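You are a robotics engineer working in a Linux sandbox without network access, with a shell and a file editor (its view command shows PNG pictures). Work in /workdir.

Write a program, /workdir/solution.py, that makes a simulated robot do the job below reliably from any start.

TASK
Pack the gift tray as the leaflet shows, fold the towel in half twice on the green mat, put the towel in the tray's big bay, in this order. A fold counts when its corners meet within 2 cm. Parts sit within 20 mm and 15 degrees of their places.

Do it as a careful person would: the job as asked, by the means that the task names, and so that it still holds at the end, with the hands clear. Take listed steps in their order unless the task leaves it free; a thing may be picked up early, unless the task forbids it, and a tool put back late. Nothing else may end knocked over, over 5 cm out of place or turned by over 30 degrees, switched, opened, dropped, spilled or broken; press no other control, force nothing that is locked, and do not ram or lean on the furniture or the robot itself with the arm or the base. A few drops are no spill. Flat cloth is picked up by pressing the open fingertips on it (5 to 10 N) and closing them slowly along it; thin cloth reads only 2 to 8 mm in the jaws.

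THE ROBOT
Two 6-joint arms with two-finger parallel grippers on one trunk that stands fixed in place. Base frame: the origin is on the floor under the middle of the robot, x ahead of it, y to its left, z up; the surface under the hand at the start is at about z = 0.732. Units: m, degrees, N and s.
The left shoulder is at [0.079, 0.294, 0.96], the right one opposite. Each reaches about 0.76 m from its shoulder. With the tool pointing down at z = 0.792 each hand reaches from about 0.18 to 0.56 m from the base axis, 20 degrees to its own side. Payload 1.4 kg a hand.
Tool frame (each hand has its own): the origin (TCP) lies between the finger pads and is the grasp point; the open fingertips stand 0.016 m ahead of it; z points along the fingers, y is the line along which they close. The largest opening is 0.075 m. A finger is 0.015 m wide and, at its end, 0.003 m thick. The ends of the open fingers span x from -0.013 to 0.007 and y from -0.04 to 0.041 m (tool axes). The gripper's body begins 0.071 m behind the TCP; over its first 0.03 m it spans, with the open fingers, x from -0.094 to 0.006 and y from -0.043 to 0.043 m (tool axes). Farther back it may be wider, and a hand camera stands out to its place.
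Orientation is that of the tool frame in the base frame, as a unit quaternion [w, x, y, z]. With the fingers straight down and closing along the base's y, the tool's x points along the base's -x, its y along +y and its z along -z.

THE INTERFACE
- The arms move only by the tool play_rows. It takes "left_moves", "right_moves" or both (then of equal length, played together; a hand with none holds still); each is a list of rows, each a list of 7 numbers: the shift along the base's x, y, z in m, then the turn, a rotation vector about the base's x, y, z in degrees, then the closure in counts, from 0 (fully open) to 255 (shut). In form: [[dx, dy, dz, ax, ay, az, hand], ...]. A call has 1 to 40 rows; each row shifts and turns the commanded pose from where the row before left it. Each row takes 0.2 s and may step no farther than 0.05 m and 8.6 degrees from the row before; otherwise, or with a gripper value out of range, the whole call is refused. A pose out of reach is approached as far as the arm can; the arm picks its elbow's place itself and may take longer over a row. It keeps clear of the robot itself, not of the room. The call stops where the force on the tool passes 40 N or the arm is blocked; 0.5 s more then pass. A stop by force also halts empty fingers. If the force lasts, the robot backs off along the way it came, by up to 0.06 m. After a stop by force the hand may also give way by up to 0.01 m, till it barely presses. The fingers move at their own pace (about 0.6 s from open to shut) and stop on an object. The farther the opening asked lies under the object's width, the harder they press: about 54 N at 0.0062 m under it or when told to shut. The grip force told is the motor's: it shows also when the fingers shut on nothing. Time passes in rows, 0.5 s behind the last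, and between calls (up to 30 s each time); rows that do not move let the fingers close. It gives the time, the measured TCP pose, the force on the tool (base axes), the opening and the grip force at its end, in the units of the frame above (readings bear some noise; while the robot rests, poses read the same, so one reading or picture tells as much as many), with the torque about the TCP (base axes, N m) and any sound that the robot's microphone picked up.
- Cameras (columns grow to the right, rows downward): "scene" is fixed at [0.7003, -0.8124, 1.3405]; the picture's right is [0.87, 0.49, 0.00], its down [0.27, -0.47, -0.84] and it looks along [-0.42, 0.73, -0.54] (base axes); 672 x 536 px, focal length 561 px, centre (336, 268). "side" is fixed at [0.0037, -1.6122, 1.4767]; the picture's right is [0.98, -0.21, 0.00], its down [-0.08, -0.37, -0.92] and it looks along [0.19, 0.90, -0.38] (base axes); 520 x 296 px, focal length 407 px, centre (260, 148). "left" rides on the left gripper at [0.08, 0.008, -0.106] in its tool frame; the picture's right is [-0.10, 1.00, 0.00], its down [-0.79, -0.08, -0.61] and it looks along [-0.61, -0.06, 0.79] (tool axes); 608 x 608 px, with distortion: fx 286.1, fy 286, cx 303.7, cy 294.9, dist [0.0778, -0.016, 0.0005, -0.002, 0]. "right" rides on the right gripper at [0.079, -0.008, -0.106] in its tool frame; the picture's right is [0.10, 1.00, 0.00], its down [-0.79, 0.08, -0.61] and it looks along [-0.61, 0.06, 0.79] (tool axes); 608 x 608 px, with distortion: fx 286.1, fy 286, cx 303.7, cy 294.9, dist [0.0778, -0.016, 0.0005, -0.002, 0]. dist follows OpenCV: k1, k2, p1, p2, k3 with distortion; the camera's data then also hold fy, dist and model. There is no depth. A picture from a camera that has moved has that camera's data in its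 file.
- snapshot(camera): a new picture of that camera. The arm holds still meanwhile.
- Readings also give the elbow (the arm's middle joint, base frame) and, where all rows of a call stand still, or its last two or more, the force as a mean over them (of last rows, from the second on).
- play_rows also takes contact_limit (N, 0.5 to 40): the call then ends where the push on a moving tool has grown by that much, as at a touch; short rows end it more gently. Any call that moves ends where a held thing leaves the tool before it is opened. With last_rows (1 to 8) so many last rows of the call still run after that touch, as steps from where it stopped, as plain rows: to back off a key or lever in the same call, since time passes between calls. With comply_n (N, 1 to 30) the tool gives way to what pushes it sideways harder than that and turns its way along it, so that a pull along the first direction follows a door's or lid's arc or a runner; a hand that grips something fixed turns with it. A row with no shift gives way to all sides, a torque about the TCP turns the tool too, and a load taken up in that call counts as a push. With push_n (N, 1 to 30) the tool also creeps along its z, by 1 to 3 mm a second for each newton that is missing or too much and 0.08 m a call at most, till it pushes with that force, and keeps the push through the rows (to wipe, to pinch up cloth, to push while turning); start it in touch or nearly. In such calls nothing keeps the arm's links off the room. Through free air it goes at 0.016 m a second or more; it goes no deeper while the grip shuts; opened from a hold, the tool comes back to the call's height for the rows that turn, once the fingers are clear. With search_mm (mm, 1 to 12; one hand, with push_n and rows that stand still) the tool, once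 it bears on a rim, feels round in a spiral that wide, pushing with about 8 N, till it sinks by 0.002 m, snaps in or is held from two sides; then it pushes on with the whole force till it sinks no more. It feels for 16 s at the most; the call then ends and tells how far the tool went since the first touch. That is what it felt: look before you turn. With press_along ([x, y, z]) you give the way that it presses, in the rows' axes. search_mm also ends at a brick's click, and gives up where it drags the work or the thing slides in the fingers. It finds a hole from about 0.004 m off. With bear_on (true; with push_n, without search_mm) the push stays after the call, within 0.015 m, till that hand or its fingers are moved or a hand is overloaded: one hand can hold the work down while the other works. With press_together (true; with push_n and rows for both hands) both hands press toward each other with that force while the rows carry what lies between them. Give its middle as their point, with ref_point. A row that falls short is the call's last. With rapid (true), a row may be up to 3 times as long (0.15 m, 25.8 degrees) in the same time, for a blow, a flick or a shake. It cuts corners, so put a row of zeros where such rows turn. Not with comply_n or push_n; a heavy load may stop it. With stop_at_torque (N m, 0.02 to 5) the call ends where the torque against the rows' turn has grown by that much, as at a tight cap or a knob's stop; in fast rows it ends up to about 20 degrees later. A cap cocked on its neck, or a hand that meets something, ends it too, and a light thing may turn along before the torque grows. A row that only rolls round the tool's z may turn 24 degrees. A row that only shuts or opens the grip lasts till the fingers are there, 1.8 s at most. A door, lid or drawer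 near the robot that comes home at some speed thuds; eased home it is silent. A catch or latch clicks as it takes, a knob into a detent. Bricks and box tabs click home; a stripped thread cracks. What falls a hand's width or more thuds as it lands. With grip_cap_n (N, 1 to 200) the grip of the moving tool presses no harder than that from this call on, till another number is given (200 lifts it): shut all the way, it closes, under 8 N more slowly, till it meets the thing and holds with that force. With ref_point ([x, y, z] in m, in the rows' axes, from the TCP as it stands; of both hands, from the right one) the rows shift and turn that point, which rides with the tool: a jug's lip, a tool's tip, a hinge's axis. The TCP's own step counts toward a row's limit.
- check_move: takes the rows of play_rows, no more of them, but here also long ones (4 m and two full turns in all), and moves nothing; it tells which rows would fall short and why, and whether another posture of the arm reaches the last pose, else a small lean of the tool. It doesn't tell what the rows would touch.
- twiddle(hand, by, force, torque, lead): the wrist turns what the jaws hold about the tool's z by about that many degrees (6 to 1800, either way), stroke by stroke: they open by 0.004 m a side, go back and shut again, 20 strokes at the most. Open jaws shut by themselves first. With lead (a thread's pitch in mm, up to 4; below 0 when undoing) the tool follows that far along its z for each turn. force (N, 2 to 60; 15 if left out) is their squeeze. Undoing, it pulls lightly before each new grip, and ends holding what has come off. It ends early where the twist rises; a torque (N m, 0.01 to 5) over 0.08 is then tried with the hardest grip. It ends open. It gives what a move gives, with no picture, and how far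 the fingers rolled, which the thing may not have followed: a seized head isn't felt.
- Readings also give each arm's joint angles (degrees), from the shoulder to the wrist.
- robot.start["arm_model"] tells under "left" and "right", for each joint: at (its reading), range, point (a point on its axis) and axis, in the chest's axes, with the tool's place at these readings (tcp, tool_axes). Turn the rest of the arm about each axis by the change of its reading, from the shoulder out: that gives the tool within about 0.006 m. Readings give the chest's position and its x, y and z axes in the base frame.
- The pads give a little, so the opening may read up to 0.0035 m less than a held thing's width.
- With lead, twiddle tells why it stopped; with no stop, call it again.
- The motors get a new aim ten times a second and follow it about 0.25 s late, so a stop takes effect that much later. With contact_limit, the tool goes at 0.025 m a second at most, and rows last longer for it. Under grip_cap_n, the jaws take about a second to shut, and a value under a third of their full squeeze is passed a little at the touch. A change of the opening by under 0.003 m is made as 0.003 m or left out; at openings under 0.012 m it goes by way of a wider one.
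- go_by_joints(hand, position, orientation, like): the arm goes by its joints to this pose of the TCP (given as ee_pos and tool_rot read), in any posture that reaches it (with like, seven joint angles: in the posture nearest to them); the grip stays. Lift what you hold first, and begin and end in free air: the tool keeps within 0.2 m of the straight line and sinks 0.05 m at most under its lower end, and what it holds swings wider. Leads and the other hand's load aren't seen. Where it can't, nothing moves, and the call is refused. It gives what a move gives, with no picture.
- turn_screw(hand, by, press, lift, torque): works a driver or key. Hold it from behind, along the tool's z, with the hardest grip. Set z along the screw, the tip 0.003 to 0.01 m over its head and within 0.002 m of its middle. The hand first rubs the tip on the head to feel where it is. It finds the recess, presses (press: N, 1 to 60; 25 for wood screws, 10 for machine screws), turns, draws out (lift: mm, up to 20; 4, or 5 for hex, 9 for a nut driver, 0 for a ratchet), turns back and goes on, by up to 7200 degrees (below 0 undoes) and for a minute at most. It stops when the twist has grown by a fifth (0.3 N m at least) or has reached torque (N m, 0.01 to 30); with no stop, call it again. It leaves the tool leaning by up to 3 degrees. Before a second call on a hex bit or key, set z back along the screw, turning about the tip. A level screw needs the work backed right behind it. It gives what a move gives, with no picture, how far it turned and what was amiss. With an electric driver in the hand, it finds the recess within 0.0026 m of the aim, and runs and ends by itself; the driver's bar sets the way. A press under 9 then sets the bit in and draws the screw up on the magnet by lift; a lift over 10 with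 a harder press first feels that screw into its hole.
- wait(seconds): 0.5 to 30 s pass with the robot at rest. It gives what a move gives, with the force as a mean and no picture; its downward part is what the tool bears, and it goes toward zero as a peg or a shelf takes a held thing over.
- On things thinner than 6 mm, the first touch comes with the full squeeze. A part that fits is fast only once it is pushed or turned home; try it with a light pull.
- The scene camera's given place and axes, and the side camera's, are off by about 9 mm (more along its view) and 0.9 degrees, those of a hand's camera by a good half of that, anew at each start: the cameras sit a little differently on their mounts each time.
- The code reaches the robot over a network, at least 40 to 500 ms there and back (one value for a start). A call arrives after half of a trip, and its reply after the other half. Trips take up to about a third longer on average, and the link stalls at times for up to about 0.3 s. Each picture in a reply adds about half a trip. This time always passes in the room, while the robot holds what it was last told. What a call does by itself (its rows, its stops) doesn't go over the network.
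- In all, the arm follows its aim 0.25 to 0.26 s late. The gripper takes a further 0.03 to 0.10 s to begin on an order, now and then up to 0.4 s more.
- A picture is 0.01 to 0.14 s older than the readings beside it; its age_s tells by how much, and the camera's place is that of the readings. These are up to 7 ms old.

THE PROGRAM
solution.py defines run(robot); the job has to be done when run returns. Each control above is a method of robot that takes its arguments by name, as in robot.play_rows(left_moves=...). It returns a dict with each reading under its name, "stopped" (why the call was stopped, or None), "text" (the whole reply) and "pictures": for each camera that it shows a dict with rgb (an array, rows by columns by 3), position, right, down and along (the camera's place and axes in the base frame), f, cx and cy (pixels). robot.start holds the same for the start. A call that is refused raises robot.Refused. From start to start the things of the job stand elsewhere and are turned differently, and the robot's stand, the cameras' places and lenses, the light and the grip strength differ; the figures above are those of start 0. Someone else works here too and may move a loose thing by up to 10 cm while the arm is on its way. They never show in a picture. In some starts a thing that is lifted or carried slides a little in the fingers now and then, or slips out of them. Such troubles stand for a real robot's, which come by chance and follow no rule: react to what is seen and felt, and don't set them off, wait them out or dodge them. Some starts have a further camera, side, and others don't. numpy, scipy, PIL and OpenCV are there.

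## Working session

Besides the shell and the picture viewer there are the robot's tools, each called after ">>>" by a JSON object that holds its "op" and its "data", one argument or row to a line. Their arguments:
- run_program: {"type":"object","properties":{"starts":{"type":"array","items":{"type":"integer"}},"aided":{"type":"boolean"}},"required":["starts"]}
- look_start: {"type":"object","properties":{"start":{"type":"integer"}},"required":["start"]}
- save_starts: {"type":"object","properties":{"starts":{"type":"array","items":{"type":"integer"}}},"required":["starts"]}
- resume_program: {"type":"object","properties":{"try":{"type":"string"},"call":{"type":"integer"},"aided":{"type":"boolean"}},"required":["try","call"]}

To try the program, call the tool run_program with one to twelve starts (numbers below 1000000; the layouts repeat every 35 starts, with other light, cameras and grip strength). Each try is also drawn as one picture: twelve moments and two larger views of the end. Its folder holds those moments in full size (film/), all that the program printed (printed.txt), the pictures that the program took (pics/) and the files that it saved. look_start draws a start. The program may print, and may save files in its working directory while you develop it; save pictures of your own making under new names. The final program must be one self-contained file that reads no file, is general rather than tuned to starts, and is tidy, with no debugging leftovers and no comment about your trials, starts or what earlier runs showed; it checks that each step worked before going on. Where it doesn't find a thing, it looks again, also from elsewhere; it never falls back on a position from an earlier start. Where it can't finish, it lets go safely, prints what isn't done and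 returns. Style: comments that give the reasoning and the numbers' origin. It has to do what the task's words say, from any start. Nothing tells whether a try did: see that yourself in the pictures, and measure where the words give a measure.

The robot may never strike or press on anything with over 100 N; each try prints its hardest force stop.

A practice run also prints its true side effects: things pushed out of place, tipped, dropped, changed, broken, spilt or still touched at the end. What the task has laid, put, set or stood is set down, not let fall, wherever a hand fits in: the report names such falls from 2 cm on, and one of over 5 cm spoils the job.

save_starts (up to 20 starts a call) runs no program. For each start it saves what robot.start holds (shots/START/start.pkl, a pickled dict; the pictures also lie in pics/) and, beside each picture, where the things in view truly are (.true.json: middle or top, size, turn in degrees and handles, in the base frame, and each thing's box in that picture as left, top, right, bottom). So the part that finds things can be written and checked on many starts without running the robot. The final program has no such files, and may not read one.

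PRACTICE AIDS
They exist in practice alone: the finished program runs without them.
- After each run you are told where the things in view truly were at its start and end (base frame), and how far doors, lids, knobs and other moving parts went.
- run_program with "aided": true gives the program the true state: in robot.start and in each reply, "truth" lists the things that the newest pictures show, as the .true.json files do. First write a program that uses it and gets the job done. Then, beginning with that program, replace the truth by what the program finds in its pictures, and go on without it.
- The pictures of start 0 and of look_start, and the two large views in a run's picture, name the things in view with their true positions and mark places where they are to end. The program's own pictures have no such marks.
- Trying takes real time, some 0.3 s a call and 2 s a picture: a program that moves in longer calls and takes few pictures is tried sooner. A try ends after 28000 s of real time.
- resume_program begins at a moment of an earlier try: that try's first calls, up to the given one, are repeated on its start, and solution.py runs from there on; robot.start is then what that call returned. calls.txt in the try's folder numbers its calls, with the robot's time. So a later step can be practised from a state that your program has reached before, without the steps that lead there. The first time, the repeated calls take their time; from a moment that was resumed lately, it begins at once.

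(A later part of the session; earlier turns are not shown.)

>>> {"op": "run_program", "data": {
  "starts": [1068,2115,2117,2120,2122,2128,2129,2131]
}}

```text
start 1068: the program ran to its end; ended at 818 s after 384 calls; force stops 0; side effects: none; picture: runs/049_start1068/film.png
truly, at the start (base frame, m): blue left-foot slide middle [0.394, 0.346, 0.761], turned 86.0 degrees; blue right-foot slide middle [0.356, 0.216, 0.761], turned -96.0 degrees; soap bar middle [0.546, 0.339, 0.743], turned -1.0 degrees; nail brush middle [0.614, 0.243, 0.743], turned -143.0 degrees; bubble bath middle [0.521, 0.237, 0.766], turned -169.0 degrees; towel middle [0.445, -0.064, 0.735], its own corners [[0.32, -0.267, 0.735], [0.582, -0.251, 0.736], [0.564, 0.131, 0.735], [0.302, 0.115, 0.735]], 100% lying open; green mat top [0.445, -0.065, 0.732], turned -90.0 degrees; tray's big bay top [0.445, -0.4, 0.735], turned -90.0 degrees
truly, at the end (base frame, m): blue left-foot slide middle [0.416, -0.542, 0.766], turned -90.0 degrees; blue right-foot slide middle [0.42, -0.625, 0.766], turned -91.0 degrees; soap bar middle [0.549, -0.529, 0.748], turned -94.0 degrees; nail brush middle [0.539, -0.599, 0.748], turned 89.0 degrees; bubble bath middle [0.549, -0.651, 0.771], turned 94.0 degrees; towel middle [0.45, -0.407, 0.748], its own corners [[0.541, -0.466, 0.738], [0.549, -0.46, 0.743], [0.549, -0.454, 0.748], [0.543, -0.464, 0.756]], 26% lying open; green mat top [0.445, -0.065, 0.732], turned -90.0 degrees; tray's big bay top [0.445, -0.4, 0.735], turned -90.0 degrees; gift tray middle [0.445, -0.49, 0.748], turned -90.0 degrees

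start 2115: the program ran to its end; ended at 783 s after 377 calls; force stops 0; side effects: none; picture: runs/049_start2115/film.png
truly, at the start (base frame, m): blue left-foot slide middle [0.364, 0.379, 0.761], turned 74.0 degrees; blue right-foot slide middle [0.385, 0.25, 0.761], turned -92.0 degrees; soap bar middle [0.551, 0.414, 0.743], turned 110.0 degrees; nail brush middle [0.642, 0.278, 0.743], turned 24.0 degrees; bubble bath middle [0.663, 0.185, 0.766], turned 13.0 degrees; towel middle [0.445, -0.014, 0.735], its own corners [[0.32, -0.217, 0.735], [0.582, -0.201, 0.736], [0.564, 0.181, 0.735], [0.302, 0.165, 0.735]], 100% lying open; green mat top [0.445, -0.015, 0.732], turned -90.0 degrees; tray's big bay top [0.445, -0.35, 0.735], turned -90.0 degrees; gift tray middle [0.445, -0.44, 0.748], turned -90.0 degrees
truly, at the end (base frame, m): blue left-foot slide middle [0.414, -0.491, 0.766], turned -90.0 degrees; blue right-foot slide middle [0.418, -0.573, 0.766], turned -91.0 degrees; soap bar middle [0.547, -0.477, 0.748], turned 89.0 degrees; nail brush middle [0.544, -0.548, 0.748], turned -90.0 degrees; bubble bath middle [0.55, -0.6, 0.771], turned -87.0 degrees; towel middle [0.452, -0.353, 0.748], its own corners [[0.541, -0.413, 0.738], [0.552, -0.405, 0.742], [0.55, -0.404, 0.748], [0.545, -0.41, 0.756]], 25% lying open; green mat top [0.445, -0.015, 0.732], turned -90.0 degrees; tray's big bay top [0.445, -0.35, 0.735], turned -90.0 degrees; gift tray middle [0.445, -0.44, 0.748], turned -90.0 degrees; small grey right-foot slide middle [0.505, -0.717, 0.761], turned 93.0 degrees

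start 2117: the program ran to its end; ended at 709 s after 374 calls; force stops 0; side effects: none; picture: runs/049_start2117/film.png
truly, at the start (base frame, m): blue left-foot slide middle [0.311, 0.377, 0.761], turned 94.0 degrees; blue right-foot slide middle [0.313, 0.257, 0.761], turned -103.0 degrees; soap bar middle [0.677, 0.281, 0.743], turned 113.0 degrees; nail brush middle [0.533, 0.341, 0.743], turned 100.0 degrees; bubble bath middle [0.458, 0.277, 0.766], turned -155.0 degrees; towel middle [0.395, -0.014, 0.735], its own corners [[0.27, -0.217, 0.735], [0.532, -0.201, 0.736], [0.514, 0.181, 0.735], [0.252, 0.165, 0.735]], 100% lying open; green mat top [0.395, -0.015, 0.732], turned -90.0 degrees; tray's big bay top [0.395, -0.35, 0.735], turned -90.0 degrees
truly, at the end (base frame, m): blue left-foot slide middle [0.367, -0.49, 0.766], turned -89.0 degrees; blue right-foot slide middle [0.369, -0.574, 0.766], turned -91.0 degrees; soap bar middle [0.496, -0.477, 0.748], turned 88.0 degrees; nail brush middle [0.493, -0.548, 0.748], turned 90.0 degrees; bubble bath middle [0.499, -0.599, 0.771], turned 105.0 degrees; towel middle [0.401, -0.354, 0.748], its own corners [[0.492, -0.414, 0.738], [0.5, -0.404, 0.744], [0.497, -0.411, 0.749], [0.49, -0.417, 0.755]], 26% lying open; green mat top [0.395, -0.015, 0.732], turned -90.0 degrees; tray's big bay top [0.395, -0.349, 0.735], turned -90.0 degrees; gift tray middle [0.395, -0.439, 0.748], turned -90.0 degrees; small grey right-foot slide middle [0.455, -0.717, 0.761], turned 93.0 degrees

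start 2120: the program ran to its end; ended at 928 s after 397 calls; force stops 0; side effects: none; picture: runs/049_start2120/film.png
truly, at the start (base frame, m): blue left-foot slide middle [0.397, 0.309, 0.761], turned 87.0 degrees; blue right-foot slide middle [0.356, 0.19, 0.761], turned -92.0 degrees; soap bar middle [0.749, 0.242, 0.743], turned -20.0 degrees; nail brush middle [0.407, 0.39, 0.743], turned 1.0 degrees; bubble bath middle [0.552, 0.246, 0.766], turned -85.0 degrees; towel middle [0.445, -0.064, 0.735], its own corners [[0.32, -0.267, 0.735], [0.582, -0.251, 0.736], [0.564, 0.131, 0.735], [0.302, 0.115, 0.735]], 100% lying open; green mat top [0.445, -0.065, 0.732], turned -90.0 degrees; tray's big bay top [0.445, -0.4, 0.735], turned -90.0 degrees; leaflet middle [0.75, -0.166, 0.863], turned -96.0 degrees
truly, at the end (base frame, m): blue left-foot slide middle [0.417, -0.541, 0.766], turned -91.0 degrees; blue right-foot slide middle [0.416, -0.622, 0.766], turned -89.0 degrees; soap bar middle [0.547, -0.527, 0.748], turned -92.0 degrees; nail brush middle [0.546, -0.598, 0.748], turned -91.0 degrees; bubble bath middle [0.547, -0.646, 0.771], turned 165.0 degrees; towel middle [0.447, -0.404, 0.748], its own corners [[0.525, -0.473, 0.738], [0.531, -0.475, 0.743], [0.547, -0.457, 0.738], [0.541, -0.454, 0.751]], 28% lying open; green mat top [0.445, -0.065, 0.732], turned -90.0 degrees; tray's big bay top [0.445, -0.399, 0.735], turned -90.0 degrees; gift tray middle [0.445, -0.489, 0.748], turned -90.0 degrees

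start 2122: the program ran to its end; ended at 703 s after 362 calls; force stops 0; side effects: none; picture: runs/049_start2122/film.png
truly, at the start (base frame, m): blue left-foot slide middle [0.336, 0.37, 0.761], turned 99.0 degrees; blue right-foot slide middle [0.373, 0.246, 0.761], turned -98.0 degrees; soap bar middle [0.639, 0.397, 0.743], turned 29.0 degrees; nail brush middle [0.647, 0.304, 0.743], turned -124.0 degrees; bubble bath middle [0.544, 0.412, 0.766], turned 178.0 degrees; towel middle [0.395, -0.014, 0.735], its own corners [[0.27, -0.217, 0.735], [0.532, -0.2, 0.736], [0.514, 0.181, 0.735], [0.252, 0.165, 0.735]], 100% lying open; green mat top [0.395, -0.015, 0.732], turned -90.0 degrees; tray's big bay top [0.395, -0.35, 0.735], turned -90.0 degrees; gift tray middle [0.395, -0.44, 0.748], turned -90.0 degrees; leaflet middle [0.673, -0.308, 0.863], turned -94.0 degrees
truly, at the end (base frame, m): blue left-foot slide middle [0.364, -0.489, 0.766], turned -91.0 degrees; blue right-foot slide middle [0.366, -0.571, 0.766], turned -90.0 degrees; soap bar middle [0.498, -0.475, 0.748], turned -93.0 degrees; nail brush middle [0.493, -0.545, 0.748], turned 90.0 degrees; bubble bath middle [0.496, -0.593, 0.771], turned 63.0 degrees; towel middle [0.395, -0.352, 0.748], its own corners [[0.491, -0.399, 0.738], [0.499, -0.399, 0.744], [0.496, -0.4, 0.749], [0.49, -0.405, 0.757]], 26% lying open; green mat top [0.395, -0.015, 0.732], turned -90.0 degrees; tray's big bay top [0.395, -0.349, 0.735], turned -90.0 degrees; gift tray middle [0.395, -0.439, 0.748], turned -90.0 degrees; small grey right-foot slide middle [0.455, -0.717, 0.761], turned 93.0 degrees; leaflet middle [0.673, -0.308, 0.863], turned -94.0 degrees

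start 2128: the program ran to its end; ended at 790 s after 389 calls; force stops 0; side effects: none; picture: runs/049_start2128/film.png
truly, at the start (base frame, m): blue left-foot slide middle [0.382, 0.403, 0.761], turned 96.0 degrees; blue right-foot slide middle [0.362, 0.3, 0.761], turned -88.0 degrees; soap bar middle [0.533, 0.378, 0.743], turned -108.0 degrees; nail brush middle [0.51, 0.492, 0.743], turned -176.0 degrees; bubble bath middle [0.611, 0.307, 0.766], turned -35.0 degrees; towel middle [0.445, 0.036, 0.735], its own corners [[0.32, -0.167, 0.735], [0.582, -0.151, 0.736], [0.564, 0.231, 0.735], [0.302, 0.215, 0.735]], 100% lying open; green mat top [0.445, 0.035, 0.732], turned -90.0 degrees; tray's big bay top [0.445, -0.3, 0.735], turned -90.0 degrees
truly, at the end (base frame, m): blue left-foot slide middle [0.415, -0.442, 0.766], turned -91.0 degrees; blue right-foot slide middle [0.416, -0.523, 0.766], turned -88.0 degrees; soap bar middle [0.543, -0.426, 0.748], turned -92.0 degrees; nail brush middle [0.545, -0.498, 0.748], turned 90.0 degrees; bubble bath middle [0.547, -0.547, 0.771], turned -125.0 degrees; towel middle [0.447, -0.302, 0.748], its own corners [[0.542, -0.355, 0.738], [0.551, -0.352, 0.743], [0.546, -0.346, 0.749], [0.54, -0.358, 0.759]], 26% lying open; green mat top [0.445, 0.035, 0.732], turned -90.0 degrees; tray's big bay top [0.445, -0.3, 0.735], turned -90.0 degrees; gift tray middle [0.445, -0.39, 0.748], turned -90.0 degrees; small grey right-foot slide middle [0.505, -0.667, 0.761], turned 93.0 degrees

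start 2129: the program ran to its end; ended at 734 s after 367 calls; force stops 0; side effects: none; picture: runs/049_start2129/film.png
truly, at the start (base frame, m): blue left-foot slide middle [0.424, 0.435, 0.761], turned 112.0 degrees; blue right-foot slide middle [0.394, 0.294, 0.761], turned -92.0 degrees; soap bar middle [0.737, 0.288, 0.743], turned -66.0 degrees; nail brush middle [0.568, 0.322, 0.743], turned -164.0 degrees; bubble bath middle [0.645, 0.273, 0.766], turned -135.0 degrees; towel middle [0.445, 0.036, 0.735], its own corners [[0.32, -0.167, 0.735], [0.582, -0.151, 0.736], [0.564, 0.231, 0.735], [0.302, 0.215, 0.735]], 100% lying open; green mat top [0.445, 0.035, 0.732], turned -90.0 degrees; tray's big bay top [0.445, -0.3, 0.735], turned -90.0 degrees; gift tray middle [0.445, -0.39, 0.748], turned -90.0 degrees
truly, at the end (base frame, m): blue left-foot slide middle [0.417, -0.441, 0.766], turned -91.0 degrees; blue right-foot slide middle [0.416, -0.522, 0.766], turned -90.0 degrees; soap bar middle [0.548, -0.426, 0.748], turned -92.0 degrees; nail brush middle [0.546, -0.498, 0.748], turned 91.0 degrees; bubble bath middle [0.548, -0.549, 0.771], turned 111.0 degrees; towel middle [0.447, -0.309, 0.748], its own corners [[0.539, -0.361, 0.738], [0.548, -0.357, 0.743], [0.549, -0.353, 0.749], [0.545, -0.354, 0.758]], 26% lying open; green mat top [0.445, 0.035, 0.732], turned -90.0 degrees; tray's big bay top [0.445, -0.299, 0.735], turned -90.0 degrees; gift tray middle [0.445, -0.389, 0.748], turned -90.0 degrees; small grey right-foot slide middle [0.505, -0.667, 0.761], turned 93.0 degrees

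start 2131: the program ran to its end; ended at 897 s after 455 calls; force stops 0; side effects: none; picture: runs/049_start2131/film.png
truly, at the start (base frame, m): blue left-foot slide middle [0.406, 0.374, 0.761], turned 72.0 degrees; blue right-foot slide middle [0.402, 0.245, 0.761], turned -96.0 degrees; soap bar middle [0.619, 0.229, 0.743], turned 155.0 degrees; nail brush middle [0.714, 0.404, 0.743], turned -24.0 degrees; bubble bath middle [0.535, 0.255, 0.766], turned -85.0 degrees; towel middle [0.445, -0.014, 0.735], its own corners [[0.32, -0.217, 0.735], [0.582, -0.201, 0.736], [0.564, 0.181, 0.735], [0.302, 0.165, 0.735]], 100% lying open; green mat top [0.445, -0.015, 0.732], turned -90.0 degrees; tray's big bay top [0.445, -0.35, 0.735], turned -90.0 degrees; gift tray middle [0.445, -0.44, 0.748], turned -90.0 degrees; leaflet middle [0.746, -0.165, 0.863], turned -87.0 degrees
truly, at the end (base frame, m): blue left-foot slide middle [0.414, -0.491, 0.766], turned -91.0 degrees; blue right-foot slide middle [0.415, -0.572, 0.766], turned -89.0 degrees; soap bar middle [0.547, -0.477, 0.748], turned 87.0 degrees; nail brush middle [0.545, -0.548, 0.748], turned -91.0 degrees; bubble bath middle [0.548, -0.596, 0.771], turned -83.0 degrees; towel middle [0.447, -0.356, 0.748], its own corners [[0.54, -0.408, 0.738], [0.548, -0.405, 0.743], [0.55, -0.405, 0.749], [0.544, -0.405, 0.757]], 26% lying open; green mat top [0.445, -0.015, 0.732], turned -90.0 degrees; tray's big bay top [0.445, -0.35, 0.735], turned -90.0 degrees; gift tray middle [0.445, -0.44, 0.748], turned -90.0 degrees; small grey right-foot slide middle [0.505, -0.717, 0.761], turned 93.0 degrees
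```

View /workdir/runs/049_start2120/film.png

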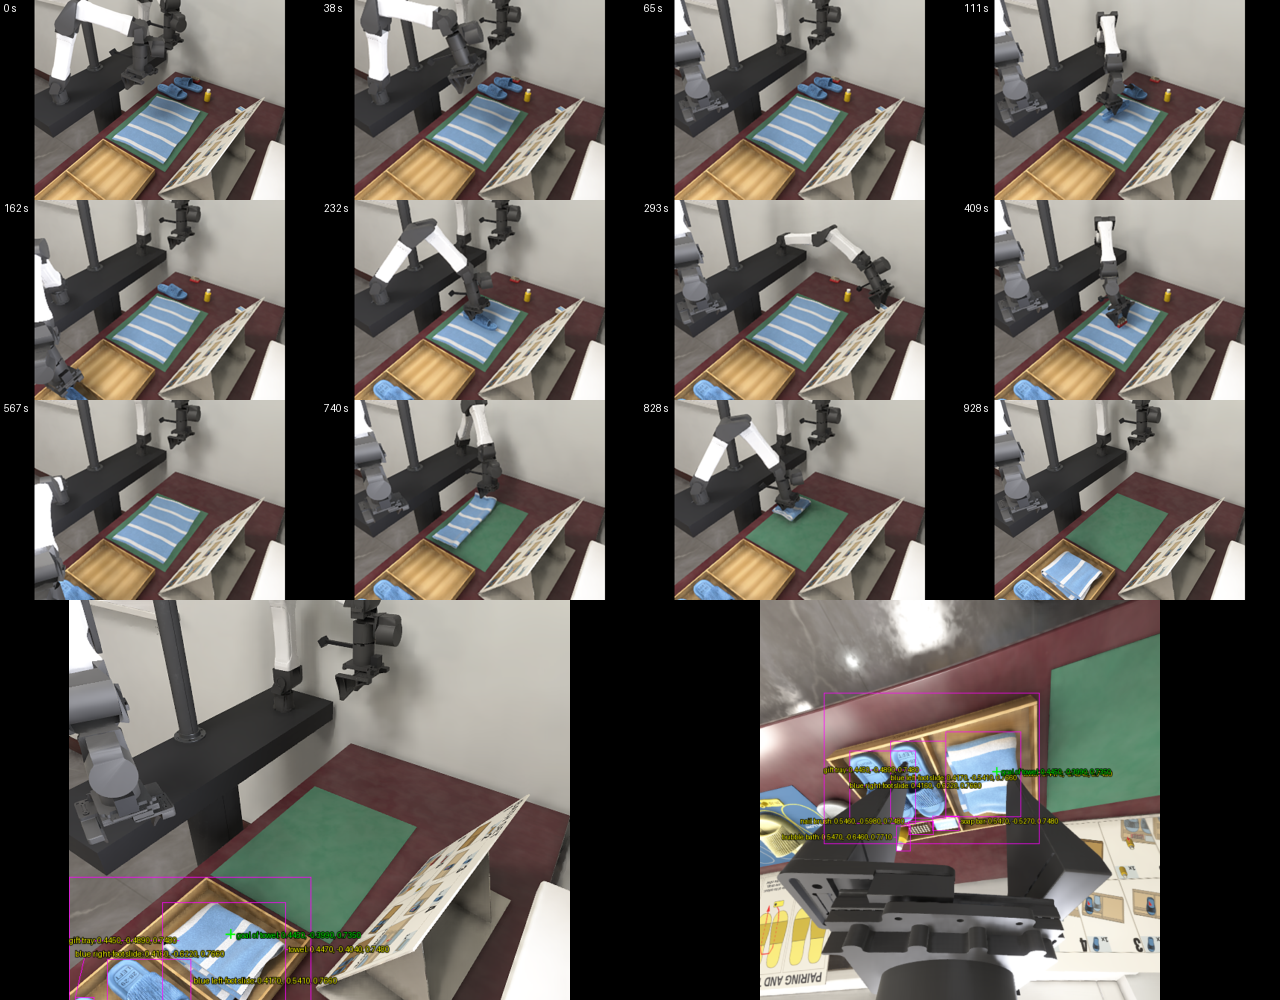

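```bash
cd /workdir; cat src/k_towel.py; cat src/l_job.py
```

```text
# ---------------------------------------------------------------------------------------------
# The towel
# ---------------------------------------------------------------------------------------------

LAYER, LOOSE_LAYER = 0.0033, 0.006       # one layer of the towel, pressed and lying loose
OUTSIDE = 0.008          # the outer fingertip lands on the mat this far beyond the edge it pinches
LIFT = 0.020             # a pinched edge is first lifted this far
PRESS = {"push_n": 7, "press_along": [0, 0, -1]}      # in the middle of the range that picks up flat cloth
# By the number of layers: how far from the corner the edge is pinched; the opening it takes to
# gather all the layers; the least that the jaws read when they hold them; how far beyond the
# fingertips the edge comes to lie; whether the inner fingertip stays put while the jaws shut; and
# the steps of letting go, each an opening and a rise, which leave the flap lying flat.
Bite = collections.namedtuple("Bite", "inset opening least flap pinned release")
BITES = {1: Bite(0.030, 0.032, 0.0015, 0.008, False, [(0.044, 0.07)]),
         2: Bite(0.040, 0.046, 0.0052, 0.026, True, [(0.015, 0.008), (0.031, 0.012), (0.057, 0.05)]),
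         4: Bite(0.040, 0.074, 0.0098, 0.060, False, [(OPEN, 0.07)])}
# Of a single layer the jaws gather now more, now less, and what they hold unrolls as they open.
# These are the flaps, measured for this towel at each hand's corner, that go with those lengths.
GATHERED = (0.006, 0.012, 0.017, 0.026)
FLAPS = {"left": (0.008, 0.011, 0.025, 0.029), "right": (0.002, 0.002, 0.005, 0.013)}
Hold = collections.namedtuple("Hold", "inset track")      # the track: where the fingertips have been
# The towel's edges, by the way they face in its own axes. Two of them add up to a corner.
FAR, NEAR, LEFT, RIGHT = np.array([(1, 0), (-1, 0), (0, 1), (0, -1)])
CORNERS = list(itertools.product((-1, 1), repeat=2))
HOP_STEPS = 24
BAY_MIDDLE, BAY_HALF = np.array([0.0, 0.090]), np.array([0.130, 0.090])      # the big bay, in the tray's axes


def patch(origin, first, second, cells, spacing):
    """Points on a grid that reaches so many cells to both sides of its origin, along two directions."""
    u, v = np.mgrid[-cells[0]:cells[0] + 1, -cells[1]:cells[1] + 1] * spacing
    return origin + u[..., None] * first + v[..., None] * second


def fingertips(tool):
    return carry(tool, (0, 0, FINGERTIP_Z))


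def tilt_of(tool):
    return math.degrees(math.asin(-tool[2, 0]))


def steepest_first(views, point):
    """The views that look down on a point within 53 degrees of the vertical."""
    slopes = [(-unit(point - view.camera[:3, 3])[2], view) for view in views]
    return [view for slope, view in sorted(slopes, key=lambda pair: -pair[0]) if slope > 0.6]


def hop(start, end, height):
    """Tool poses that take a pinched edge over: low, so that the layer below is not dragged along."""
    length = np.linalg.norm((end - start)[:2, 3])
    return [shifted(blend(start, end, share), min(height, 1.2 * share * length, (1 - share) * length) * UP)
            for share in np.linspace(0, 1, HOP_STEPS + 1)[1:]]


class Towel:
    """The towel on the mat: a rectangle with its x away from the robot, of one or more layers."""

    def __init__(self, scene):
        self.scene, self.arms = scene, scene.arms
        self.layers, self.half = 1, TOWEL_HALF
        self.frame, self.space, self.views, self.corners = None, None, [], {}

    def direction(self, facing):
        return self.frame[:3, :2] @ facing

    def corner(self, outward, along):
        return self.corners[tuple(outward + along)]

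    # ---- Seeing it

    def covers(self, view, points):
        """1 at points of the mat that a view shows under the towel, -1 at bare ones, 0 at hidden ones.

        Glare on the table is as white as the stripes, so off the mat only blue counts.
        """
        on_mat = (np.abs(carry(inverse(self.arms.calibration.mat), points)[..., :2]) < MAT_HALF - 0.002).all(-1)
        cloth, blue = (np.float32(view.clear * (2.0 * mask - 1))
                       for mask in (~(view.green | view.table | view.wood), view.blue))
        # A point is under the towel only if the towel is seen above it at all heights of the pile.
        levels = [view.project(points + height * UP) for height in (0.001, self.layers * LOOSE_LAYER - 0.001)]
        return np.min([np.where(on_mat, sample(cloth, pixels), sample(blue, pixels)) for pixels in levels], axis=0)

    def find_corner(self, views, guess, which):
        """The corner within 4 cm of a guess; None if no view shows one.

        A square of cloth with a bare border on two sides scores 1, a straight edge only 0.75.
        """
        points = patch(guess, *(self.frame[:3, :2] * which).T, (54, 54), 0.001)
        u, v = np.mgrid[-14:15, -14:15]
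        inside, border = np.maximum(u, v) < 0, (np.maximum(u, v) > 0) & (np.maximum(u, v) < 7)
        for view in steepest_first(views, guess):
            covered = self.covers(view, points)
            scores = sum(cv2.filter2D(np.float32(sign * covered > 0.5), -1, part / part.sum() / 2)
                         for sign, part in ((1, inside), (-1, border)))[14:-14, 14:-14]
            if scores.max() > 0.86:
                return points[14:-14, 14:-14][scores > scores.max() - 0.005].mean(0)
        return None

    def find_edge(self, views, point, outward):
        """Where the towel ends on a line through a point, within 2 cm of it; None if no view shows it."""
        points = patch(point, self.direction(outward), np.cross(UP, self.direction(outward)), (48, 24), 0.0005)
        for view in steepest_first(views, point):
            covered = self.covers(view, points).mean(1)
            k = covered.cumsum().argmax()
            if 8 <= k < len(covered) - 9 and covered[k - 8:k].mean() > 0.3 and covered[k + 1:k + 9].mean() < -0.3:
                return points[k:k + 2].mean((0, 1))
        return None

    def measure(self):
        """Look at the towel from above, find its rectangle, and then each of the corners."""
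        self.space, self.views = self.scene.space(), []

        def look_at(spot, distance):
            self.views += filter(None, [self.scene.look_at(spot, distance, steep=True)])

        for side in (LEFT, RIGHT):
            look_at(carry(self.frame, np.r_[0.6 * side * self.half, 0]), 0.28)
        points = np.dstack([TABLE_GRID.points, np.full(TABLE_GRID.shape, MAT_Z)])
        covered = sum((self.covers(view, points) for view in self.views), np.zeros(TABLE_GRID.shape))
        covered[(np.abs(TABLE_GRID.local(self.arms.calibration.mat)) > MAT_HALF + 0.005).any(-1)] = -0.5
        x, y, yaw = find_rectangle(covered, self.half, yaw_of(self.frame) + np.arange(-30, 31, 2))
        self.frame = flat_pose(x, y, MAT_Z, yaw)
        beyond = (np.abs(TABLE_GRID.local(self.frame)) - self.half).max(-1)
        missing, astray = np.sum(covered[beyond < -0.012] < -0.5), np.sum(covered[beyond > 0.02] > 0.5)
        if max(missing, astray) > 0.03 * np.sum(beyond < 0):
            raise Trouble("the towel does not lie on the mat as it should")
        for which in CORNERS:
            guess = carry(self.frame, np.r_[which * self.half, 0])
            if self.find_corner(self.views, guess, which) is None:
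                look_at(guess, 0.2)
            self.corners[which] = guess
            self.update_corner(self.views, which)

    def edge_point(self, outward, along):
        """The point of the edge that faces `outward` that is a bite's inset from the edge `along`."""
        point = self.corner(outward, along) - BITES[self.layers].inset * self.direction(along)
        found = self.find_edge(self.views, point, outward)
        return point if found is None else found

    def update_corner(self, views, which):
        """Where layers lie askew, their corner is taken to be where their outermost edges cross."""
        found = self.find_corner(views, self.corners[tuple(which)], which)
        corner = self.corners[tuple(which)] if found is None else found
        for outward, along in itertools.permutations(np.diag(which)):
            point = corner - 0.02 * self.direction(along)
            edge = self.find_edge(views, point, outward)
            corner = corner if edge is None else corner + edge - point
        self.corners[tuple(which)] = corner

    # ---- Holding it

    def usable(self, hand, tool, opening):
        """Whether the arm can come down to this pose at the cloth."""
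        path = self.arms.reach(hand, [shifted(tool, height * UP) for height in (0.0, 0.008, 0.05)], room=3.0)
        return path is not None and all(
            self.arms.headroom(hand, joints, self.space, margin, width) > 0
            for joints, margin, width in zip(path[1:], (0.004, TRAVEL_MARGIN), (opening, OPEN)))

    def pinch_pose(self, hand, outward, along, skews):
        """The pose in which a hand pinches an edge, facing along it, and its skew.

        The hand is banked so that one fingertip is on the mat and the other on the cloth. It is
        tilted, and turned outwards by a skew, as far as the arm needs to reach.
        """
        opening, side = BITES[self.layers].opening, outward[1] * along[0] - outward[0] * along[1]
        point = self.edge_point(outward, along) + (0.001 + self.layers * LAYER / 2) * UP
        bank = math.degrees(math.asin(self.layers * LAYER / opening))
        for skew, tilt in sorted(itertools.product(skews, range(-24, 45, 4)), key=lambda a: a[0] + 1.2 * abs(a[1] - 8)):
            closing = rot_z(-side * skew) @ self.direction(outward)
            tool = tip_pose(point + (OUTSIDE - opening / 2) * closing,
                            math.degrees(math.atan2(closing[1], closing[0])) + 90 * side, tilt, side * bank)
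            # To press, the arm aims 2 cm deeper, but it will not aim its camera into its own platform.
            x, _, z = carry(tool, GRIPPER_POINTS).T
            if np.all((x > 0.153) | (z > 0.87)) and self.usable(hand, tool, opening):
                return tool, skew
        raise Trouble(f"the {hand} hand cannot reach the towel's edge")

    def gather(self, hands, outward, **options):
        """Shut the jaws step by step; tells why it stopped.

        For a pinned bite the hand follows its outer finger, so that the inner one does not draw the
        upper layer along. The steps are 4 mm, but 6 under 12 mm, where a small one may be left out.
        """
        arms, bite, poses = self.arms, BITES[self.layers], {}
        steps = np.r_[np.arange(max(arms.opening[hand] for hand in hands) - 0.004, 0.011, -0.004), 0.006, 0, 0]
        steps = np.repeat(steps, 1 + bite.pinned)      # the hand follows a row after each step
        for hand in hands:
            way = arms.tool(hand)[:3, 1] * np.sign(arms.tool(hand)[:3, 1] @ self.direction(outward))
            changes = np.minimum(np.maximum(steps[:-1], bite.least) - arms.opening[hand], 0)
            poses[hand] = [pose(bite.pinned * change / 2 * way) for change in np.r_[0, 0, changes]]
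        return arms.send(poses, dict.fromkeys(hands, steps), **options)

    def pinch(self, outward, corners, tools):
        """Gather an edge between the fingertips and lift it a little.

        Returns how each hand holds it, or None if one does not.
        """
        arms, bite, hands = self.arms, BITES[self.layers], list(tools)
        for hand in HANDS:
            if hand != hands[0]:
                arms.travel(hand, PARKED[hand], self.space)
        for hand, along in corners.items():
            arms.travel(hand, arms.reach(hand, [shifted(tools[hand], 0.05 * UP)])[0], self.space)
            planned, view = self.edge_point(outward, along), self.scene.look(hand)
            seen = self.find_edge([view], planned, outward)
            if seen is not None and np.linalg.norm(seen - planned) > 0.012:
                return None
        arms.grip(hands, bite.opening, rows=2)
        for height in (0.008, 0.008, 0.0):
            arms.move({hand: [shifted(tool, height * UP)] for hand, tool in tools.items()}, pace=0.3)
        arms.grip(hands, bite.opening, rows=5, **PRESS)
        insets = {hand: (self.corner(outward, along) - fingertips(arms.tool(hand))) @ self.direction(along)
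                  for hand, along in corners.items()}
        if self.gather(hands, outward):      # the press stays while the jaws shut, unless a stop ends it
            self.gather(hands, outward, **PRESS)
        track = {hand: [fingertips(arms.tool(hand))] for hand in hands}
        for _ in range(2):      # the first stroke may do no more than take back the press
            arms.move({hand: [shifted(arms.tool(hand), (tools[hand][2, 3] + LIFT - arms.tool(hand)[2, 3]) * UP)]
                       for hand in hands}, pace=0.3)
            for hand in hands:
                track[hand].append(fingertips(arms.tool(hand)))
        if not self.holds(hands):
            self.let_go(tools)
            return None
        return {hand: Hold(insets[hand], track[hand]) for hand in hands}

    def holds(self, hands):
        least = BITES[self.layers].least
        return all(self.arms.opening[hand] > least and self.arms.squeeze[hand] > HOLDING for hand in hands)

    def let_go(self, tools):
        """Lay the pinched cloth down at these poses, open the jaws slowly and rise from it."""
        arms, missed = self.arms, dict.fromkeys(tools, 0.0)
        for _ in range(2):
            arms.move({hand: [tool] for hand, tool in tools.items()}, pace=0.3)
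            for hand, tool in tools.items():
                missed[hand] = missed[hand] + arms.calibration.joints_for(hand, tool) - arms.joints[hand]
        # Two hands pull against each other through the cloth, harder with each stroke that falls
        # short: these two and the one that brought them here. That is taken back, or they would
        # spring apart as they open and drag the edge along.
        if len(tools) > 1:
            arms.follow({hand: [arms.joints[hand] - 3 / 2 * missed[hand]] for hand in tools}, pace=0.3)
        for opening, height in BITES[self.layers].release:
            arms.grip(list(tools), opening, rows=4)
            for hand in tools:
                arms.rise(hand, height)

    def left_behind(self, view, outward, along):
        """Whether a view shows cloth still lying at a corner that should have been lifted."""
        inward = -self.direction(outward), -self.direction(along)
        points = patch(self.corner(outward, along) + 0.012 * sum(inward), *inward, (8, 8), 0.001)
        return self.covers(view, points).mean() > 0.6

    # ---- Folding it

    def landing_point(self, outward, along, inset, flap):
        """Where the fingertips have to go for the corner they hold to meet the opposite one."""
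        offset = self.direction(flap * outward - inset * along)
        return self.corner(-outward, along) + offset + (0.007 + self.layers * LAYER) * UP

    def flap(self, hand, outward, along, hold):
        """How far beyond the fingertips a held edge will come to lie.

        The pinch draws a single layer taut, so what is missing between the opposite edge and the
        fingertips has been gathered.
        """
        if self.layers > 1:
            return BITES[self.layers].flap
        taut = np.max((hold.track - self.corner(-outward, along)) @ self.direction(outward))
        return np.interp(2 * np.abs(outward) @ self.half - taut, GATHERED, FLAPS[hand])

    def landing_pose(self, hand, outward, along, start, skew, height):
        """The pose in which a hand lays the edge it has pinched on the opposite one.

        Turned over, the cloth has its skew mirrored. The hand leans so that the edge falls outwards.
        """
        side, across = outward[1] * along[0] - outward[0] * along[1], self.direction(outward)
        point = self.landing_point(outward, along, BITES[self.layers].inset, BITES[self.layers].flap)
        heading = math.degrees(math.atan2(across[1], across[0]))
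        options = itertools.product(range(-10, 50, 5), range(-40, 25, 5), range(-24, 45, 4))
        for turn, bank, tilt in sorted(options, key=lambda a: 1.5 * abs(a[0] - skew) + abs(a[1] - 15) + abs(a[2] - 8)):
            tool = tip_pose(point, heading + side * (90 + turn), tilt, -side * bank)
            if self.usable(hand, tool, 0.03) and self.arms.reach(hand, hop(start, tool, height), -1.0) is not None:
                return tool
        raise Trouble(f"the {hand} hand cannot lay the towel's edge down")

    def lies_well(self):
        """Whether the towel lies where the edge that is to be folded onto is easy to work at.

        The robot's platform lets the hands lean over the near edge only from x = 0.25 m on. The
        right end should be 3 cm inside the mat, since a fingertip that lands beside the mat catches
        on its rim, and within 0.43 m of the left shoulder, since farther out that hand cannot lean.
        """
        if self.layers == 1:
            return min(corner[0] for corner in self.corners.values()) > 0.245
        end = self.corner(RIGHT, NEAR)
        end_y, crease_y = carry(inverse(self.arms.calibration.mat), [end, self.frame[:3, 3]])[:, 1]
        return crease_y > MAT_HALF[1] - 0.03 or (
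            end_y > 0.03 - MAT_HALF[1] and np.linalg.norm((end - ARM_BASE["left"])[:2]) < 0.43)

    def draw(self, starts):
        """Pull the pinched towel along the mat till it lies well, as far as the hands can go.

        The pull is straight away from the towel's middle, so that it does not turn. The hands may
        lean away from the robot or the leaflet on the way. Returns the poses for laying the edge back.
        """
        def step_on(hand, tool):
            leans = sorted(itertools.product(range(-10, 11, 2), range(-6, 7, 2), [0]), key=np.linalg.norm)
            turned = (rotation(lean) @ tool[:3, :3] for lean in leans)
            options = (pose(fingertips(tool) + step - FINGERTIP_Z * axes[:, 2], axes) for axes in turned)
            return next((option for option in options if self.usable(hand, option, 0.03)), None)

        runs = {hand: [shifted(start, (fingertips(self.arms.tool(hand)) - fingertips(start)) * (1, 1, 0))]
                for hand, start in starts.items()}
        step = 0.01 * unit((np.mean([fingertips(run[0]) for run in runs.values()], 0) - self.frame[:3, 3]) * (1, 1, 0))
        while not self.lies_well():
            tools = {hand: step_on(hand, run[-1]) for hand, run in runs.items()}
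            if any(tool is None for tool in tools.values()):
                break
            starts, runs = tools, {hand: runs[hand] + [tool] for hand, tool in tools.items()}
            self.frame = shifted(self.frame, step)
            self.corners = {which: corner + step for which, corner in self.corners.items()}
        if min(map(len, runs.values())) > 1:
            self.arms.move({hand: [shifted(tool, LIFT * UP) for tool in run] for hand, run in runs.items()}, pace=0.2)
        return starts

    def try_to_fold(self, outward, corners, skews, height, bias):
        """One attempt at a fold. If the cloth is not held, it is laid back; tells whether it is over."""
        arms, starts, skew = self.arms, {}, {}
        for hand, along in corners.items():
            starts[hand], skew[hand] = self.pinch_pose(hand, outward, along, skews)
        holds = self.pinch(outward, corners, starts)
        if holds is None:
            return False
        starts = self.draw(starts)
        for hand, hold in holds.items():
            hold.track.append(fingertips(arms.tool(hand)))
        ends = {hand: self.landing_pose(hand, outward, along, starts[hand], skew[hand], height)
                for hand, along in corners.items()}
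        paths = {hand: hop(arms.tool(hand), ends[hand], height) for hand in corners}
        last = round(0.075 / self.half[abs(outward[1])] / 2 * HOP_STEPS)      # the steps of the last 75 mm
        arms.move({hand: path[:-last] for hand, path in paths.items()}, pace=0.4)
        # The lower layer slides on the mat as it is pinched and lifted, so see where it is now.
        shifts, lost = {}, not self.holds(corners)
        for hand, along in corners.items():
            view = self.scene.look(hand)
            self.update_corner([view], along - outward)
            lost |= self.left_behind(view, outward, along)
            flap = self.flap(hand, outward, along, holds[hand])
            landing = self.landing_point(outward, along, holds[hand].inset, flap)
            shifts[hand] = (landing + self.direction(bias(hand, starts[hand])) - fingertips(ends[hand])) * (1, 1, 0)
        if lost:
            arms.move({hand: hop(arms.tool(hand), starts[hand], 0.02) for hand in corners}, pace=0.4)
            self.let_go(starts)
            return False
        shares = np.linspace(0.4, 1, last)
        for hand, shift in shifts.items():
            paths[hand] = [shifted(tool, share * shift) for tool, share in zip(paths[hand][-last:], shares)]
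        arms.move(paths, pace=0.3)
        self.let_go({hand: path[-1] for hand, path in paths.items()})
        return True

    def fold(self, outward, corners, skews, height, bias):
        """Take the edge that faces `outward` over to the opposite one; each hand holds one corner."""
        for _ in range(5):
            if self.try_to_fold(outward, corners, skews, height, bias):
                break
            self.measure()
        else:
            raise Trouble("the towel could not be held")
        self.frame = shifted(self.frame, -self.direction(outward * self.half / 2))
        self.layers, self.half = 2 * self.layers, self.half * (1 - np.abs(outward) / 2)
        self.measure()

    def fold_first(self):
        """The far edge onto the near one, with both hands.

        The upper layer is laid a little to the right, as the second fold will push its left edge out
        by 16 mm on the inside of the bend. A tilted hand holds the cloth nearer its corner than its
        fingertips tell, by 0.1 mm a degree. The hands part by about 5 mm to take up slack.
        """
        def bias(hand, start):
            return (0.011 if hand == "right" else 0.004 + 0.0001 * tilt_of(start)) * RIGHT

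        self.frame = self.arms.calibration.mat
        self.measure()
        self.fold(FAR, {"right": RIGHT, "left": LEFT}, range(0, 50, 5), 0.055, bias)

    def fold_second(self):
        """The left end onto the right one, held near its loose corners."""
        self.fold(LEFT, {"left": NEAR}, [0], 0.08, lambda *_: 0.005 * (RIGHT + NEAR))

    # ---- Putting it in the tray

    def hanging_pose(self, point, heading, pinched, lean=0):
        """The pose in which the right hand holds the towel at this point, as near to this lean as it can.

        The hand keeps the tilt it pinched with, less 3 degrees: any other would shear the layers.
        """
        options = itertools.product(range(-40, 45, 4), range(-45, 46, 5))
        for change, bank in sorted(options, key=lambda a: 2 * abs(a[0]) + abs(a[1] - lean)):
            tool = tip_pose(point, heading, tilt_of(pinched) - 3 + change, bank)
            joints = self.arms.reach("right", [tool], room=4.0)
            if joints is not None and self.arms.headroom("right", joints[0], self.space, 0.004, 0.012) > 0:
                return tool
        raise Trouble("the right hand cannot carry the towel to the tray")

    def try_to_lift(self, tool):
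        """Pinch the end with the four corners and peel it up; tells whether the towel hangs from the hand."""
        arms, spot = self.arms, self.edge_point(RIGHT, NEAR) + self.direction(0.09 * LEFT)
        peeled, hanging = (self.hanging_pose(spot + height * UP, yaw_of(self.frame), tool) for height in (0.075, 0.205))
        if self.pinch(RIGHT, {"right": NEAR}, {"right": tool}) is None:
            return False
        arms.move({"right": [peeled]}, pace=0.4)
        if self.left_behind(self.scene.look("right"), RIGHT, NEAR) or not self.holds(["right"]):
            self.let_go({"right": tool})
            return False
        arms.move({"right": [hanging]}, pace=0.5)
        return True

    def stow(self):
        """Lay the hanging towel along the big bay, its crease first, so that the corners stay together."""
        arms, tray, bite = self.arms, self.arms.calibration.tray, BITES[self.layers]
        for _ in range(4):
            pinched, _ = self.pinch_pose("right", RIGHT, NEAR, [0])
            if self.try_to_lift(pinched):
                break
            self.measure()
        else:
            raise Trouble("the folded towel could not be held")
        # The towel hangs with its middle under the jaws, and ends with its middle in that of the bay.
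        x, y = self.half[1] - bite.flap - 0.003, BAY_MIDDLE[1] - self.half[0] + bite.inset
        way = [(x - 0.125, BAY_MIDDLE[1], 0.2, 0), (x - 0.125, BAY_MIDDLE[1], 0.145, 0), (x, y, 0.028, 12)]
        over, touching, laid = (self.hanging_pose(carry(tray, point), yaw_of(tray) + 90, pinched, lean)
                                for *point, lean in way)
        arms.follow({"right": joint_line(arms.joints["right"], arms.reach("right", [over])[0])}, pace=0.5)
        arms.move({"right": pose_line(over, touching, laid)[1:]}, pace=0.3)
        self.let_go({"right": laid})
        self.check_stowed()

    def check_stowed(self):
        """The folded towel has to hide its own area of the bay's floor, and nothing of the rim."""
        tray = self.arms.calibration.tray
        view = self.scene.look_at(carry(tray, np.r_[BAY_MIDDLE, 0]), 0.28, steep=True) or self.scene.look("right")
        cells = patch(np.r_[BAY_MIDDLE, TRAY_TOP_Z - TRAY_FLOOR_Z], *np.eye(3)[:2], (53, 37), 0.0025)
        beyond = (np.abs(cells[..., :2] - BAY_MIDDLE) - BAY_HALF).max(-1)
        pale = view.shares[..., 2] - view.shares[..., 0] > -0.03      # blue or white, unlike wood
        on_rim, inside = (sample(np.float32(mask), view.project(carry(tray, cells - drop * UP)))
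                          for mask, drop in ((view.blue, 0.0), (pale, 0.014)))
        share = inside[beyond < 0].mean() * BAY_HALF.prod() / self.half.prod()
        if on_rim[beyond > 0].mean() > 0.1 or not 0.85 < share < 1.3:
            raise Trouble("the towel does not lie folded in the big bay")


# ---------------------------------------------------------------------------------------------
# The job
# ---------------------------------------------------------------------------------------------

def check_tray(scene):
    """Look over the packed parts, since one may have pushed another, and set right what is amiss."""
    for _ in range(3):
        view = scene.look_at(carry(scene.arms.calibration.tray, (0.02, -0.09, 0)), 0.28, steep=True)
        if view is None or all(scene.recheck(part, view) and scene.is_packed(part) for part in scene.parts):
            return
        for part in scene.parts:
            pack(scene, part)


def withdraw(scene):
    """Set down what a hand still holds, and take both hands well clear."""
    arms, space = scene.arms, scene.space()
    for hand in HANDS:
        with contextlib.suppress(Trouble, arms.robot.Refused):
            if arms.squeeze[hand] > HOLDING:
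                arms.rise(hand, 0.015 - space.headroom(carry(arms.tool(hand), hand_points(OPEN)), 0.0), pace=0.2)
                arms.grip([hand], OPEN, rows=4)
            if arms.tool(hand)[2, 3] < SAFE_Z - 0.01:
                arms.rise(hand, SAFE_Z - arms.tool(hand)[2, 3])
            arms.travel(hand, PARKED[hand], space)


def run(robot):
    scene = Scene(Arms(robot))
    towel = Towel(scene)
    steps = [("finding the things", scene.explore)]
    steps += [(f"packing the {part.name}", functools.partial(pack, scene, part)) for part in scene.parts]
    steps += [("checking the tray", functools.partial(check_tray, scene)), ("the first fold", towel.fold_first),
              ("the second fold", towel.fold_second), ("putting the towel in the big bay", towel.stow)]
    try:
        while steps:
            steps[0][1]()
            steps.pop(0)
    except (Trouble, robot.Refused) as trouble:
        print(f"Stopped because {trouble}. Not done: {', '.join(name for name, _ in steps)}.")
    finally:
        withdraw(scene)
```

```bash
cd /workdir; cat > dev/t_u.py <<'E'
import glob, cv2, numpy as np, os, sys
fs=sorted(glob.glob(f'/workdir/runs/{sys.argv[1]}/pics/*.png'))
a,b=int(sys.argv[2]),int(sys.argv[3]); fs=fs[a:b] if b else fs[a:]
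S=int(sys.argv[4]) if len(sys.argv)>4 else 380; C=1520//S; ims=[]
for f in fs:
    im=cv2.resize(cv2.imread(f)[:440],(S,S*440//608),interpolation=cv2.INTER_AREA); cv2.putText(im,os.path.basename(f),(4,16),0,0.5,(0,255,255),1); ims.append(im)
while len(ims)%C: ims.append(np.zeros_like(ims[0]))
cv2.imwrite('/workdir/pics/m.png',np.vstack([np.hstack(ims[i:i+C]) for i in range(0,len(ims),C)]))
E
python3 dev/t_u.py 049_start2120 -20 0
```

```text
(no output)
```

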